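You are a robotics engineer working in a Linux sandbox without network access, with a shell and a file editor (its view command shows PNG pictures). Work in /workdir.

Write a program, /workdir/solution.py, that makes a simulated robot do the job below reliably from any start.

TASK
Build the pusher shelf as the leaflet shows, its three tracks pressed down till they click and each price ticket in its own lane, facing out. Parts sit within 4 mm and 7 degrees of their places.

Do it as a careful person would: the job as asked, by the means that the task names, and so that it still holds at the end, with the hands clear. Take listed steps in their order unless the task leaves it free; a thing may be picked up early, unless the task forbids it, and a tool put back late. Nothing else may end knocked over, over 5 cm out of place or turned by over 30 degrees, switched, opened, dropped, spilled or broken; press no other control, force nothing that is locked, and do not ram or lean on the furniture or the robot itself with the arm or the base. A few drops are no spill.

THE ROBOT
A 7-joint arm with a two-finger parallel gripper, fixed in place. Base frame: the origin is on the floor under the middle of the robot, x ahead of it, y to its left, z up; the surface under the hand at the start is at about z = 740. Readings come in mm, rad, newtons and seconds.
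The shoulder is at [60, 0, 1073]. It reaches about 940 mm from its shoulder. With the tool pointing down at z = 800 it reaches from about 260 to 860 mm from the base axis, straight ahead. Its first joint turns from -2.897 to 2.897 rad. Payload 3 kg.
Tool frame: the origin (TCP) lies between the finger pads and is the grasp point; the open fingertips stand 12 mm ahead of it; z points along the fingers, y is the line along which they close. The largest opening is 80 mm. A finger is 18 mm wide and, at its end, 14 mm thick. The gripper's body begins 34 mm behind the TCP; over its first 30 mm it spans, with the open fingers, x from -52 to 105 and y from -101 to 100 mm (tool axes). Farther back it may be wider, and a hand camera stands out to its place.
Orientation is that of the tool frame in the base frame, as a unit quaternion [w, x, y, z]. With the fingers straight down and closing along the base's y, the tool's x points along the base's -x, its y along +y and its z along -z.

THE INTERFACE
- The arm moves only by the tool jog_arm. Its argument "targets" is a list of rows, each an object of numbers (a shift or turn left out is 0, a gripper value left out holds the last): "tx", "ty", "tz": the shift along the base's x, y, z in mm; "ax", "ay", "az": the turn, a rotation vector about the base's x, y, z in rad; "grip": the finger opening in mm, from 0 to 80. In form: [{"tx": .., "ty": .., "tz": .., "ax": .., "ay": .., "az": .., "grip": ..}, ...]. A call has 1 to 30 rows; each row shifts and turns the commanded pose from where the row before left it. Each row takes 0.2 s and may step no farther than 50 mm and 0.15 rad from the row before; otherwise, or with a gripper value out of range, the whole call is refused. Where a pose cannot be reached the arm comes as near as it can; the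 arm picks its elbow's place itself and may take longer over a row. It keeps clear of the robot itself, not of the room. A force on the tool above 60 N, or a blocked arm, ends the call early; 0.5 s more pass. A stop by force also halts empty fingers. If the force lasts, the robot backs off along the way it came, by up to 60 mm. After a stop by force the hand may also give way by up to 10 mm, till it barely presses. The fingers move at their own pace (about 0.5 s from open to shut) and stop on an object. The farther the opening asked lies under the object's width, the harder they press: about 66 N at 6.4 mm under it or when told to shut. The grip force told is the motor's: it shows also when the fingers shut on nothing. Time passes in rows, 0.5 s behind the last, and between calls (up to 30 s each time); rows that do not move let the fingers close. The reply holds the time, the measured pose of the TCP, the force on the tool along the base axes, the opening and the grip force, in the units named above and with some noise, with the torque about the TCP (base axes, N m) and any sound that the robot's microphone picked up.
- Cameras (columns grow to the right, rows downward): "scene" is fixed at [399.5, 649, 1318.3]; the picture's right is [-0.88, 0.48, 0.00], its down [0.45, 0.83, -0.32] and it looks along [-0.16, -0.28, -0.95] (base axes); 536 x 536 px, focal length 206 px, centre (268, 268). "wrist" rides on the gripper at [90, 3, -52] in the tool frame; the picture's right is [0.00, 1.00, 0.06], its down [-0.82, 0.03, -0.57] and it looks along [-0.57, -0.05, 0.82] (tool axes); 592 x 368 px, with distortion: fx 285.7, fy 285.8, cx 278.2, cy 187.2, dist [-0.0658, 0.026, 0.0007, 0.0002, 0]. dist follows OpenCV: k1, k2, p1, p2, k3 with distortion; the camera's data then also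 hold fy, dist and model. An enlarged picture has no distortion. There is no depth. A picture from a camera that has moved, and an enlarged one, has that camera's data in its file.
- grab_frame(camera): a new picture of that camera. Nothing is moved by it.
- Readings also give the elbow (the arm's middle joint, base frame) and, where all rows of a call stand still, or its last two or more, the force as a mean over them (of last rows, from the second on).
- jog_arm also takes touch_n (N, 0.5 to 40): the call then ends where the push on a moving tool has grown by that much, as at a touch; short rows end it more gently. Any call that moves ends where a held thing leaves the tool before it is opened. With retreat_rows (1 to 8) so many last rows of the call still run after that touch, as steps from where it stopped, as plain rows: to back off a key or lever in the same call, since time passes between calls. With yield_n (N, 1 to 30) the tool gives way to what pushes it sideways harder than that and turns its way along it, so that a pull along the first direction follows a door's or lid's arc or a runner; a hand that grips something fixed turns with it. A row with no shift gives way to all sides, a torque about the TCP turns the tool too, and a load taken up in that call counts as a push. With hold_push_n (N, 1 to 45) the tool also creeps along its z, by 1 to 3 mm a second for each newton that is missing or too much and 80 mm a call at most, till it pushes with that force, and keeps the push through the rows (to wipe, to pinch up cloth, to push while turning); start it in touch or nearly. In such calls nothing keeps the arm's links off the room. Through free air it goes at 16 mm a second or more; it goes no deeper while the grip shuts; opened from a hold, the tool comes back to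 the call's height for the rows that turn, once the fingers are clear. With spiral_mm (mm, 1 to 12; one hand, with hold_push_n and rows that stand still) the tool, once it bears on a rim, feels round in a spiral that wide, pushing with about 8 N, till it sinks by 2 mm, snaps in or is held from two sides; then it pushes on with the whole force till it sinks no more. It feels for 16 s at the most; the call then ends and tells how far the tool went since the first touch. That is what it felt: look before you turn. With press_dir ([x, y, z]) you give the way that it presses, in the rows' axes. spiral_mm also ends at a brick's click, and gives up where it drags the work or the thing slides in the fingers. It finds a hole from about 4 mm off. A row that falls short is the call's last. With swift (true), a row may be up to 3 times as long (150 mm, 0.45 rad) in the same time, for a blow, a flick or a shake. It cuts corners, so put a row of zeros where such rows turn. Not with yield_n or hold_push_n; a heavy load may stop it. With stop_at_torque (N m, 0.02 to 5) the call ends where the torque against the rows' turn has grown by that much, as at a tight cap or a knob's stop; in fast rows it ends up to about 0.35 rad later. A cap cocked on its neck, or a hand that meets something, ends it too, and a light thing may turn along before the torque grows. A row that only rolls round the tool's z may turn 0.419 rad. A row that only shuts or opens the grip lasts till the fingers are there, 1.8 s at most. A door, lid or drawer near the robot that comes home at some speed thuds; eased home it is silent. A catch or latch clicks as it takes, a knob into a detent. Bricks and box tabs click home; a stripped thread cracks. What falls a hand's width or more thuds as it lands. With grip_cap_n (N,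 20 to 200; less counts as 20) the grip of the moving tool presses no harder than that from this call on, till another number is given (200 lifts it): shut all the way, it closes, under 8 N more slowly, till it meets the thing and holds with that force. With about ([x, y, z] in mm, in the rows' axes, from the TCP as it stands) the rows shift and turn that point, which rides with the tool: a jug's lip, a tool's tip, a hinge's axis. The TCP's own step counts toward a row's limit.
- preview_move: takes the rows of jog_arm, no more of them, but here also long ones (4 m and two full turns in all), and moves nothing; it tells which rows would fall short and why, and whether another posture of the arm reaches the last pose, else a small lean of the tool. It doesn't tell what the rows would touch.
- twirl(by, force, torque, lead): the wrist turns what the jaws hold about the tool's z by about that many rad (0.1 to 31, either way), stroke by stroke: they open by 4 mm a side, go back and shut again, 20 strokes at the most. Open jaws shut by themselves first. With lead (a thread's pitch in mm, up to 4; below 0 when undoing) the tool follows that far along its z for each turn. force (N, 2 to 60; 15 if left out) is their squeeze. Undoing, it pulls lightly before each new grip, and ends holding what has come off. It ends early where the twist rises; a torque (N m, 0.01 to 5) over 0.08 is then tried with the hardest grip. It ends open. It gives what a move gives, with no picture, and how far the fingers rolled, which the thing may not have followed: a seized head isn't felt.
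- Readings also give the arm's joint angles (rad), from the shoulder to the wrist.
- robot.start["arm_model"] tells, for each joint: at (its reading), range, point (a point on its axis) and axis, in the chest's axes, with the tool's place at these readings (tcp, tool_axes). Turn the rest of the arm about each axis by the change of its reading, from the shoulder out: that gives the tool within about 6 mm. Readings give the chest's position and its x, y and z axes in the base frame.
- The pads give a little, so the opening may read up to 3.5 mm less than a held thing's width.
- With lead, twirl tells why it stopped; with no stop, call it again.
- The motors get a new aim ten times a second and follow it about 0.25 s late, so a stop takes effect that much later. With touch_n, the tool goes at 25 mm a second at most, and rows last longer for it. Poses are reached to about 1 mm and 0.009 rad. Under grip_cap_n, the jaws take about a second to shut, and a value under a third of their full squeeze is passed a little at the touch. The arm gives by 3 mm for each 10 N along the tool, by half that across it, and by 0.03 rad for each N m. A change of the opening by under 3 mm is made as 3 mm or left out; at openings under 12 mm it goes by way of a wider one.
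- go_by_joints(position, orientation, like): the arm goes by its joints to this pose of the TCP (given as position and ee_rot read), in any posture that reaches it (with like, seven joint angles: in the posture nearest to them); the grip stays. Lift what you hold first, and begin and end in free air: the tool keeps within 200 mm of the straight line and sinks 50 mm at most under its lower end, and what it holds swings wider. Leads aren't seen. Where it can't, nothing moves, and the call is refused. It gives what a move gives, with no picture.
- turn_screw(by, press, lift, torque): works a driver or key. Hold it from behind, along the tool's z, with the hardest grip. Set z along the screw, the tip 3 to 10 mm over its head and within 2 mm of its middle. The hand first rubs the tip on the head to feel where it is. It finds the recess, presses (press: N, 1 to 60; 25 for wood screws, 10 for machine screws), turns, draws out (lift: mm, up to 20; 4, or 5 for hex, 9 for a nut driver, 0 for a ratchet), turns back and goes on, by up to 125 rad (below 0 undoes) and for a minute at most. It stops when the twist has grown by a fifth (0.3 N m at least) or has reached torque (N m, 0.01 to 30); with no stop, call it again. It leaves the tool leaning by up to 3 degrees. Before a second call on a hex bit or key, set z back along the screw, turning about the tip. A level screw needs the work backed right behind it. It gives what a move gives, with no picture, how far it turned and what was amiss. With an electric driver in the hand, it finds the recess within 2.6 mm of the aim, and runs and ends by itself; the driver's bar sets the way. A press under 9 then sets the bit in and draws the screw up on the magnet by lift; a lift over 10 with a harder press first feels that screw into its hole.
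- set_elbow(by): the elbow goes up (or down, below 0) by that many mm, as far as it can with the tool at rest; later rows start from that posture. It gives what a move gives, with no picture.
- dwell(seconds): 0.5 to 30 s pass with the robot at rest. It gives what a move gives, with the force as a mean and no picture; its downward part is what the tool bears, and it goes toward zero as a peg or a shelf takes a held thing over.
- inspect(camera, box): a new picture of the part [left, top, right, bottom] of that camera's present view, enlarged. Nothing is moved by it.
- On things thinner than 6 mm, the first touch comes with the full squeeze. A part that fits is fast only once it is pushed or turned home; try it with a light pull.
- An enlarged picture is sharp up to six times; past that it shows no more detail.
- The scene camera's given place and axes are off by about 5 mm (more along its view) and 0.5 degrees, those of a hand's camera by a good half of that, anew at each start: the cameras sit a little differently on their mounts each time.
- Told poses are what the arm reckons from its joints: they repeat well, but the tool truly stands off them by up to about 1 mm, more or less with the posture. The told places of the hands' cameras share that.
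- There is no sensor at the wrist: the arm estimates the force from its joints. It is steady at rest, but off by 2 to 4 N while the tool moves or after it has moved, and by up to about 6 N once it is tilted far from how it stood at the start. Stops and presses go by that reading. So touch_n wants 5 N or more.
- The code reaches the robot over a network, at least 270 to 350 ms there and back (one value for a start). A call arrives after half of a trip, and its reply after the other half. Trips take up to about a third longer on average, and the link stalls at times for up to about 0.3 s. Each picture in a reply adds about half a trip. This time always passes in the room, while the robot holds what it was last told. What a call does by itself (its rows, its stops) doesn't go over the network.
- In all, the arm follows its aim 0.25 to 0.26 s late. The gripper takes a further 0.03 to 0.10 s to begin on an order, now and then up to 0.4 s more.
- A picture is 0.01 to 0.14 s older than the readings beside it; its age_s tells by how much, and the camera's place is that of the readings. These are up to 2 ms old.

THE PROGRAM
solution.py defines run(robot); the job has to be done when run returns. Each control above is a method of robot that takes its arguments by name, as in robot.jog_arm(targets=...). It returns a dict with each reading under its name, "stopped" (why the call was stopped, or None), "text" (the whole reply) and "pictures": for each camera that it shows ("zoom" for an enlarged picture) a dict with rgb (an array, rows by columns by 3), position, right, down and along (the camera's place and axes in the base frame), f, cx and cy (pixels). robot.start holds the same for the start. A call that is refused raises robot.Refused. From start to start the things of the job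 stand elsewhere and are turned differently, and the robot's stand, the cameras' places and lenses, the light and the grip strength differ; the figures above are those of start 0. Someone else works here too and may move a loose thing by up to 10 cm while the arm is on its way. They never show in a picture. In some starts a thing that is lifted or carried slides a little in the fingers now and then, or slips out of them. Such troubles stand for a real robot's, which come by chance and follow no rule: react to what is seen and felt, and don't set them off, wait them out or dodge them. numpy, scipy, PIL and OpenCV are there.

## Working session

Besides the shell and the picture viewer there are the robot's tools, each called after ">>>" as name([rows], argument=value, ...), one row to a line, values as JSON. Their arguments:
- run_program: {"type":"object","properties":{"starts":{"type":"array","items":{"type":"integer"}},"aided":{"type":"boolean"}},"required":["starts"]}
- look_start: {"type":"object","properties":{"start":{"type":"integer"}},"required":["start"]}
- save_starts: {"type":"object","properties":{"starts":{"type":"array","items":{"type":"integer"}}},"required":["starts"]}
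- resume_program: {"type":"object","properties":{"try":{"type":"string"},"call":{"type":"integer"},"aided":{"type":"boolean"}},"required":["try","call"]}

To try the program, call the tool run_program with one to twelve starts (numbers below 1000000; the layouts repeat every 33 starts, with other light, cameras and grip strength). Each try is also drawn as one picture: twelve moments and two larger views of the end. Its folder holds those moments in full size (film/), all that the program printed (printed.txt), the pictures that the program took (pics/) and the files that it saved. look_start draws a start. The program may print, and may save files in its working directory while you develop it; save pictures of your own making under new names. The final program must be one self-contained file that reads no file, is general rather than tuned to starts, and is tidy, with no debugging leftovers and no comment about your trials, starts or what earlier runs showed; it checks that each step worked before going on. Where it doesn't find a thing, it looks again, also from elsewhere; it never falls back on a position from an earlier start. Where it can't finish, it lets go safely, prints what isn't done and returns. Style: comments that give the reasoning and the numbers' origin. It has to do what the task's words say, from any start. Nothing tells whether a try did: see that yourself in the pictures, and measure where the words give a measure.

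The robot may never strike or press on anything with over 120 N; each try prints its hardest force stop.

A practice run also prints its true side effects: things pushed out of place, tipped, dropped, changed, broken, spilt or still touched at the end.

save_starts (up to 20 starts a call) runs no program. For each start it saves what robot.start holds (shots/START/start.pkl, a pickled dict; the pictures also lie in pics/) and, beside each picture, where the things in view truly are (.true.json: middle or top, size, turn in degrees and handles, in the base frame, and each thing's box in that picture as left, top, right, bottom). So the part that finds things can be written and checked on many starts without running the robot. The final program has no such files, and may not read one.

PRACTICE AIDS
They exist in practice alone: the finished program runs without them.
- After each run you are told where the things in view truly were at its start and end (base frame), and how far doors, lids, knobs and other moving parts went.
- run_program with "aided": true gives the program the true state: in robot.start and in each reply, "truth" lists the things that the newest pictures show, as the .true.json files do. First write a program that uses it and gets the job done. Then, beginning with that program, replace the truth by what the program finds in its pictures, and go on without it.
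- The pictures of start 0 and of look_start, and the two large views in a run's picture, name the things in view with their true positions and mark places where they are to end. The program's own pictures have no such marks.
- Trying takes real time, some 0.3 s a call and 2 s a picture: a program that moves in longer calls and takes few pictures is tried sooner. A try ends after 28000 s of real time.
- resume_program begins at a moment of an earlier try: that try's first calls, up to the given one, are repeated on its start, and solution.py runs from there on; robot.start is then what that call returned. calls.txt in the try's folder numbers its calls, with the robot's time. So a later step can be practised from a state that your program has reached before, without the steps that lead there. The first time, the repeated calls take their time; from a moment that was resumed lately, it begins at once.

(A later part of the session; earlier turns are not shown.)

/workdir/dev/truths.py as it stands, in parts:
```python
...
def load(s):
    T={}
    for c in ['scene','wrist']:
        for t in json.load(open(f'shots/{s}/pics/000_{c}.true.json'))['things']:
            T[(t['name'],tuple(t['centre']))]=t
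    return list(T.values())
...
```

>>> run_program(starts=[247,249,250,251,252,254])

```text
start 247: the program ran to its end; ended at 1641 s after 730 calls; force stops 1, the hardest at 60 N; side effects: none; picture: runs/027_start247/film.png
truly, at the start (base frame, mm): lane divider middle [402.0, 472.0, 801.0], turned -91.0 degrees; lane divider middle [403.0, 509.0, 801.0], turned 89.0 degrees; lane divider middle [404.0, 546.0, 801.0], turned 89.0 degrees; lane divider middle [405.0, 584.0, 801.0], turned 89.0 degrees; pusher paddle middle [562.0, 5.0, 791.0], turned 93.0 degrees; pusher paddle middle [576.0, -89.0, 791.0], turned 98.0 degrees; pusher paddle middle [589.0, -182.0, 791.0], turned 98.0 degrees; lane stop middle [503.0, -181.0, 785.0], turned -67.0 degrees; lane stop middle [466.0, -94.0, 785.0], turned -67.0 degrees; lane stop middle [428.0, -7.0, 785.0], turned -66.0 degrees; chuck price ticket middle [681.0, -34.0, 777.0], turned 108.0 degrees; lean price ticket middle [648.0, 55.0, 777.0], turned -69.0 degrees; round price ticket middle [714.0, -122.0, 777.0], turned 111.0 degrees; pusher track middle [406.0, 637.0, 771.0], turned 89.0 degrees; pusher track middle [407.0, 696.0, 771.0], turned 89.0 degrees; pusher track middle [451.0, 779.0, 769.0], turned -116.0 degrees
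truly, at the end (base frame, mm): lane divider middle [552.0, 128.0, 805.0], turned -77.0 degrees; lane divider middle [532.0, 216.0, 805.0], turned -77.0 degrees; lane divider middle [512.0, 304.0, 805.0], turned -77.0 degrees; lane divider middle [492.0, 391.0, 805.0], turned -77.0 degrees; pusher paddle middle [575.0, 364.0, 820.0], turned -77.0 degrees; pusher paddle middle [595.0, 276.0, 820.0], turned 103.0 degrees; pusher paddle middle [614.0, 188.0, 820.0], turned -77.0 degrees; lane stop middle [418.0, 144.0, 789.0], turned -77.0 degrees; lane stop middle [398.0, 232.0, 789.0], turned 103.0 degrees; lane stop middle [378.0, 320.0, 789.0], turned 103.0 degrees; chuck price ticket middle [349.0, 313.0, 781.0], turned -77.0 degrees; lean price ticket middle [369.0, 225.0, 781.0], turned -77.0 degrees; round price ticket middle [389.0, 137.0, 781.0], turned -77.0 degrees; pusher track middle [521.0, 260.0, 775.0], turned -77.0 degrees; pusher track middle [502.0, 347.0, 775.0], turned -77.0 degrees; pusher track middle [541.0, 172.0, 775.0], turned -77.0 degrees
The leaflet has the tickets, from the left: red, green, blue
track: it slipped out of the fingers
track: it slipped out of the fingers
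The shelf is built.

start 249: the program ran to its end; ended at 1219 s after 564 calls; force stops 0; side effects: none; picture: runs/027_start249/film.png
truly, at the start (base frame, mm): lane divider middle [529.0, 285.0, 794.0], turned 102.0 degrees; lane divider middle [522.0, 322.0, 794.0], turned -79.0 degrees; lane divider middle [514.0, 358.0, 794.0], turned 102.0 degrees; lane divider middle [506.0, 395.0, 794.0], turned 102.0 degrees; pusher paddle middle [700.0, -112.0, 784.0], turned 116.0 degrees; pusher paddle middle [735.0, -199.0, 784.0], turned 112.0 degrees; pusher paddle middle [770.0, -287.0, 784.0], turned 112.0 degrees; lane stop middle [611.0, -112.0, 779.0], turned 97.0 degrees; lane stop middle [623.0, -206.0, 779.0], turned 97.0 degrees; lane stop middle [634.0, -299.0, 779.0], turned 97.0 degrees; chuck price ticket middle [502.0, -252.0, 770.0], turned 107.0 degrees; round price ticket middle [529.0, -342.0, 770.0], turned 104.0 degrees; lean price ticket middle [474.0, -161.0, 770.0], turned -70.0 degrees; pusher track middle [496.0, 447.0, 764.0], turned 102.0 degrees; pusher track middle [484.0, 505.0, 764.0], turned 102.0 degrees; pusher track middle [436.0, 668.0, 751.0], turned -75.0 degrees
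truly, at the end (base frame, mm): lane divider middle [605.0, -28.0, 798.0], turned -76.0 degrees; lane divider middle [583.0, 59.0, 798.0], turned -76.0 degrees; lane divider middle [561.0, 146.0, 798.0], turned -76.0 degrees; lane divider middle [539.0, 233.0, 798.0], turned -76.0 degrees; pusher paddle middle [622.0, 208.0, 813.0], turned -76.0 degrees; pusher paddle middle [644.0, 121.0, 813.0], turned 104.0 degrees; pusher paddle middle [666.0, 33.0, 813.0], turned 104.0 degrees; lane stop middle [427.0, 159.0, 782.0], turned 104.0 degrees; lane stop middle [449.0, 71.0, 782.0], turned 104.0 degrees; lane stop middle [472.0, -16.0, 782.0], turned 104.0 degrees; chuck price ticket middle [398.0, 151.0, 774.0], turned -76.0 degrees; round price ticket middle [420.0, 64.0, 774.0], turned -76.0 degrees; lean price ticket middle [442.0, -23.0, 774.0], turned -76.0 degrees; pusher track middle [572.0, 102.0, 768.0], turned -76.0 degrees; pusher track middle [550.0, 190.0, 768.0], turned -76.0 degrees; pusher track middle [594.0, 15.0, 768.0], turned -76.0 degrees
The leaflet has the tickets, from the left: red, blue, green
The shelf is built.

start 250: the program ran to its end; ended at 1291 s after 594 calls; force stops 0; side effects: none; picture: runs/027_start250/film.png
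truly, at the start (base frame, mm): lane divider middle [389.0, 485.0, 785.0], turned 132.0 degrees; lane divider middle [365.0, 512.0, 785.0], turned 132.0 degrees; lane divider middle [342.0, 538.0, 785.0], turned 132.0 degrees; lane divider middle [318.0, 565.0, 785.0], turned 132.0 degrees; pusher paddle middle [540.0, 99.0, 775.0], turned 127.0 degrees; pusher paddle middle [596.0, 30.0, 775.0], turned 128.0 degrees; pusher paddle middle [652.0, -40.0, 775.0], turned 129.0 degrees; lane stop middle [617.0, 142.0, 770.0], turned 130.0 degrees; lane stop middle [675.0, 73.0, 770.0], turned 130.0 degrees; lane stop middle [732.0, 5.0, 770.0], turned 130.0 degrees; chuck price ticket middle [741.0, 196.0, 762.0], turned -63.0 degrees; round price ticket middle [782.0, 117.0, 762.0], turned -63.0 degrees; lean price ticket middle [823.0, 37.0, 762.0], turned 117.0 degrees; pusher track middle [285.0, 603.0, 757.0], turned 132.0 degrees; pusher track middle [248.0, 644.0, 757.0], turned 132.0 degrees; pusher track middle [274.0, 824.0, 744.0], turned 132.0 degrees
truly, at the end (base frame, mm): lane divider middle [598.0, 258.0, 789.0], turned -52.0 degrees; lane divider middle [546.0, 325.0, 789.0], turned -52.0 degrees; lane divider middle [494.0, 392.0, 789.0], turned -52.0 degrees; lane divider middle [442.0, 459.0, 789.0], turned -52.0 degrees; pusher paddle middle [524.0, 469.0, 803.0], turned 127.0 degrees; pusher paddle middle [576.0, 402.0, 803.0], turned 128.0 degrees; pusher paddle middle [628.0, 334.0, 803.0], turned -52.0 degrees; lane stop middle [374.0, 352.0, 774.0], turned 128.0 degrees; lane stop middle [426.0, 285.0, 774.0], turned -52.0 degrees; lane stop middle [478.0, 218.0, 774.0], turned 128.0 degrees; chuck price ticket middle [351.0, 335.0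, 766.0], turned -52.0 degrees; round price ticket middle [403.0, 268.0, 766.0], turned -52.0 degrees; lean price ticket middle [456.0, 201.0, 766.0], turned -52.0 degrees; pusher track middle [520.0, 358.0, 761.0], turned -52.0 degrees; pusher track middle [468.0, 425.0, 761.0], turned -52.0 degrees; pusher track middle [572.0, 291.0, 761.0], turned -52.0 degrees
The leaflet has the tickets, from the left: red, blue, green
paddle: it slipped out of the fingers
The shelf is built.

start 251: the program ran to its end; ended at 1265 s after 581 calls; force stops 0; side effects: none; picture: runs/027_start251/film.png
truly, at the start (base frame, mm): lane divider middle [626.0, 173.0, 805.0], turned 84.0 degrees; lane divider middle [630.0, 208.0, 805.0], turned 84.0 degrees; lane divider middle [634.0, 244.0, 805.0], turned 84.0 degrees; lane divider middle [638.0, 279.0, 805.0], turned 84.0 degrees; pusher paddle middle [715.0, -222.0, 795.0], turned 85.0 degrees; pusher paddle middle [707.0, -311.0, 795.0], turned 85.0 degrees; pusher paddle middle [699.0, -400.0, 795.0], turned 85.0 degrees; lane stop middle [438.0, -255.0, 790.0], turned 81.0 degrees; lane stop middle [424.0, -344.0, 790.0], turned 81.0 degrees; lane stop middle [411.0, -432.0, 790.0], turned 81.0 degrees; chuck price ticket middle [562.0, -325.0, 782.0], turned 95.0 degrees; round price ticket middle [554.0, -236.0, 782.0], turned 95.0 degrees; lean price ticket middle [570.0, -415.0, 782.0], turned 95.0 degrees; pusher track middle [643.0, 330.0, 776.0], turned 84.0 degrees; pusher track middle [649.0, 386.0, 776.0], turned 84.0 degrees; pusher track middle [715.0, 486.0, 769.0], turned 84.0 degrees
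truly, at the end (base frame, mm): lane divider middle [611.0, -131.0, 809.0], turned -95.0 degrees; lane divider middle [618.0, -46.0, 809.0], turned -95.0 degrees; lane divider middle [626.0, 40.0, 809.0], turned -95.0 degrees; lane divider middle [633.0, 125.0, 809.0], turned -95.0 degrees; pusher paddle middle [700.0, 76.0, 823.0], turned -95.0 degrees; pusher paddle middle [692.0, -9.0, 823.0], turned -95.0 degrees; pusher paddle middle [685.0, -95.0, 823.0], turned -95.0 degrees; lane stop middle [510.0, 92.0, 793.0], turned 85.0 degrees; lane stop middle [502.0, 7.0, 793.0], turned -95.0 degrees; lane stop middle [495.0, -78.0, 793.0], turned 85.0 degrees; chuck price ticket middle [481.0, 95.0, 785.0], turned -95.0 degrees; round price ticket middle [474.0, 10.0, 785.0], turned -95.0 degrees; lean price ticket middle [466.0, -76.0, 785.0], turned -95.0 degrees; pusher track middle [621.0, -3.0, 780.0], turned -95.0 degrees; pusher track middle [629.0, 82.0, 780.0], turned -95.0 degrees; pusher track middle [614.0, -88.0, 780.0], turned -95.0 degrees
The leaflet has the tickets, from the left: red, blue, green
The shelf is built.

start 252: the program ran to its end; ended at 1189 s after 545 calls; force stops 0; side effects: none; picture: runs/027_start252/film.png
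truly, at the start (base frame, mm): lane divider middle [629.0, 340.0, 786.0], turned 95.0 degrees; lane divider middle [626.0, 374.0, 786.0], turned 95.0 degrees; lane divider middle [623.0, 408.0, 786.0], turned 95.0 degrees; lane divider middle [620.0, 442.0, 786.0], turned 95.0 degrees; pusher paddle middle [604.0, -278.0, 777.0], turned -90.0 degrees; pusher paddle middle [604.0, -192.0, 777.0], turned -90.0 degrees; pusher paddle middle [604.0, -106.0, 777.0], turned -90.0 degrees; lane stop middle [681.0, -251.0, 772.0], turned -91.0 degrees; lane stop middle [683.0, -165.0, 772.0], turned -91.0 degrees; lane stop middle [684.0, -79.0, 772.0], turned 90.0 degrees; chuck price ticket middle [448.0, -156.0, 765.0], turned 89.0 degrees; round price ticket middle [449.0, -71.0, 765.0], turned -92.0 degrees; lean price ticket middle [447.0, -242.0, 765.0], turned 89.0 degrees; pusher track middle [616.0, 490.0, 759.0], turned 95.0 degrees; pusher track middle [611.0, 544.0, 759.0], turned 95.0 degrees; pusher track middle [563.0, 660.0, 752.0], turned 95.0 degrees
truly, at the end (base frame, mm): lane divider middle [658.0, 23.0, 790.0], turned -65.0 degrees; lane divider middle [623.0, 97.0, 790.0], turned -65.0 degrees; lane divider middle [588.0, 171.0, 790.0], turned -65.0 degrees; lane divider middle [553.0, 244.0, 790.0], turned -65.0 degrees; pusher paddle middle [703.0, 89.0, 804.0], turned -65.0 degrees; pusher paddle middle [667.0, 163.0, 804.0], turned -65.0 degrees; pusher paddle middle [632.0, 237.0, 804.0], turned 115.0 degrees; lane stop middle [537.0, 11.0, 776.0], turned -64.0 degrees; lane stop middle [502.0, 84.0, 776.0], turned -65.0 degrees; lane stop middle [467.0, 159.0, 776.0], turned 115.0 degrees; chuck price ticket middle [442.0, 147.0,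 768.0], turned -65.0 degrees; round price ticket middle [478.0, 73.0, 768.0], turned -65.0 degrees; lean price ticket middle [513.0, -1.0, 768.0], turned -65.0 degrees; pusher track middle [606.0, 134.0, 763.0], turned -65.0 degrees; pusher track middle [571.0, 208.0, 763.0], turned -65.0 degrees; pusher track middle [641.0, 60.0, 763.0], turned -65.0 degrees
The leaflet has the tickets, from the left: red, blue, green
The shelf is built.

start 254: the program ran to its end; ended at 1231 s after 581 calls; force stops 0; side effects: none; picture: runs/027_start254/film.png
truly, at the start (base frame, mm): lane divider middle [588.0, -145.0, 786.0], turned 42.0 degrees; lane divider middle [614.0, -122.0, 786.0], turned -138.0 degrees; lane divider middle [640.0, -98.0, 786.0], turned 42.0 degrees; lane divider middle [666.0, -75.0, 786.0], turned 42.0 degrees; pusher paddle middle [300.0, -467.0, 777.0], turned -107.0 degrees; pusher paddle middle [267.0, -549.0, 777.0], turned 64.0 degrees; pusher paddle middle [234.0, -631.0, 777.0], turned 68.0 degrees; lane stop middle [63.0, -513.0, 772.0], turned -144.0 degrees; lane stop middle [135.0, -461.0, 772.0], turned -144.0 degrees; lane stop middle [207.0, -410.0, 772.0], turned -144.0 degrees; chuck price ticket middle [423.0, -583.0, 764.0], turned 52.0 degrees; lean price ticket middle [314.0, -722.0, 764.0], turned -128.0 degrees; round price ticket middle [368.0, -652.0, 764.0], turned 52.0 degrees; pusher track middle [703.0, -41.0, 758.0], turned 42.0 degrees; pusher track middle [744.0, -4.0, 758.0], turned 42.0 degrees; pusher track middle [807.0, 124.0, 751.0], turned 42.0 degrees
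truly, at the end (base frame, mm): lane divider middle [387.0, -391.0, 790.0], turned -131.0 degrees; lane divider middle [442.0, -327.0, 790.0], turned -131.0 degrees; lane divider middle [497.0, -263.0, 790.0], turned -131.0 degrees; lane divider middle [552.0, -199.0, 790.0], turned -131.0 degrees; pusher paddle middle [577.0, -277.0, 805.0], turned 49.0 degrees; pusher paddle middle [523.0, -341.0, 805.0], turned 49.0 degrees; pusher paddle middle [467.0, -405.0, 805.0], turned 49.0 degrees; lane stop middle [324.0, -282.0, 775.0], turned -131.0 degrees; lane stop middle [380.0, -218.0, 775.0], turned -131.0 degrees; lane stop middle [435.0, -154.0, 775.0], turned 49.0 degrees; chuck price ticket middle [414.0, -136.0, 767.0], turned -131.0 degrees; lean price ticket middle [358.0, -200.0, 767.0], turned -131.0 degrees; round price ticket middle [303.0, -264.0, 767.0], turned -131.0 degrees; pusher track middle [414.0, -359.0, 762.0], turned -131.0 degrees; pusher track middle [469.0, -295.0, 762.0], turned -131.0 degrees; pusher track middle [524.0, -231.0, 762.0], turned -131.0 degrees
The leaflet has the tickets, from the left: red, green, blue
track: something is in the fingers' way
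The shelf is built.
```

```bash
cd /workdir; cmp solution.py dev/final.py && cmp solution.py runs/026_start240/solution.py && cmp solution.py runs/027_start254/solution.py && echo same; grep -c -i -E 'debug|open\(|truth|pickle' solution.py
python - <<'E'
import glob,json,numpy as np
from PIL import Image,ImageDraw
ds=sorted(glob.glob('runs/02[67]_start*')); out=Image.new('RGB',(3*560,4*235),'white')
for k,d in enumerate(ds):
    fs=sorted(glob.glob(d+'/pics/*_zoom.png'),key=lambda f:int(f.split('/')[-1].split('_')[0]))
    J=[json.load(open(f[:-4]+'.json')) for f in fs]; F=[j.get('f') or j.get('fx') for j in J]
    leaf=fs[9+int(np.argmax(F[9:17]))]
    n=len(fs)-1
    while F[n]>800: n-=1
    x,y=560*(k%3),235*(k//3)
    out.paste(Image.open(leaf).convert('RGB').rotate(180).resize((200,124)),(x,y+50))
    out.paste(Image.open(fs[n-1]).convert('RGB').rotate(180).resize((355,221)),(x+200,y))
    ImageDraw.Draw(out).text((x+5,y+30),d[5:],fill=(200,0,0))
out.save('/tmp/a.png')
E
```

```text
same
0
```

View /tmp/a.png

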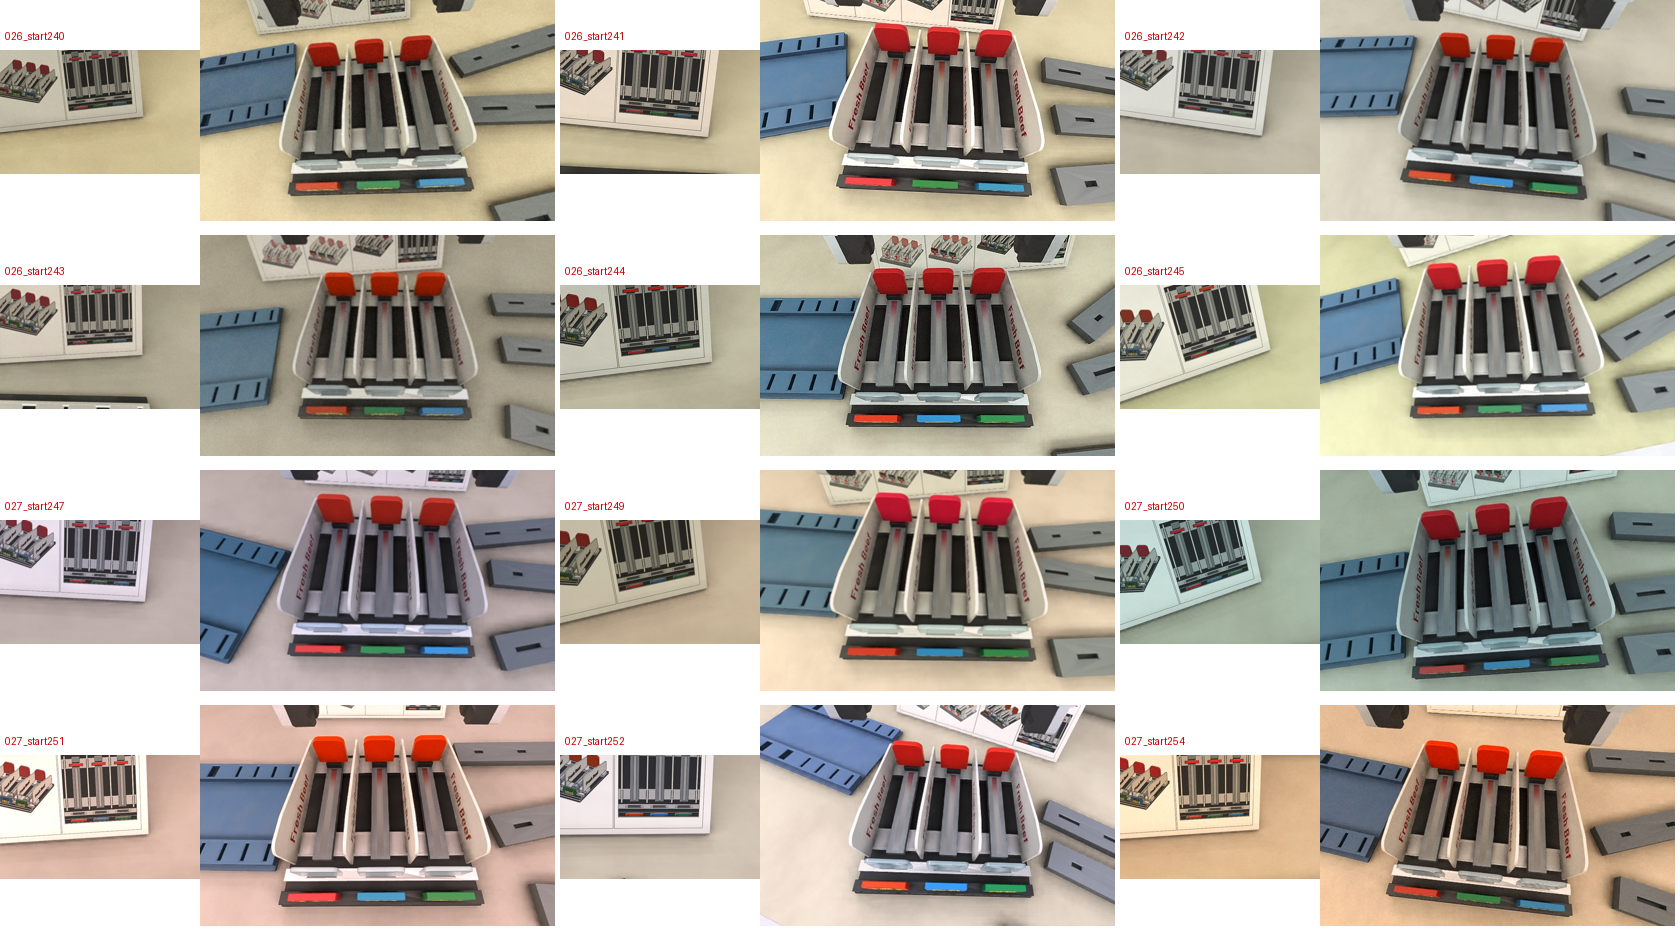

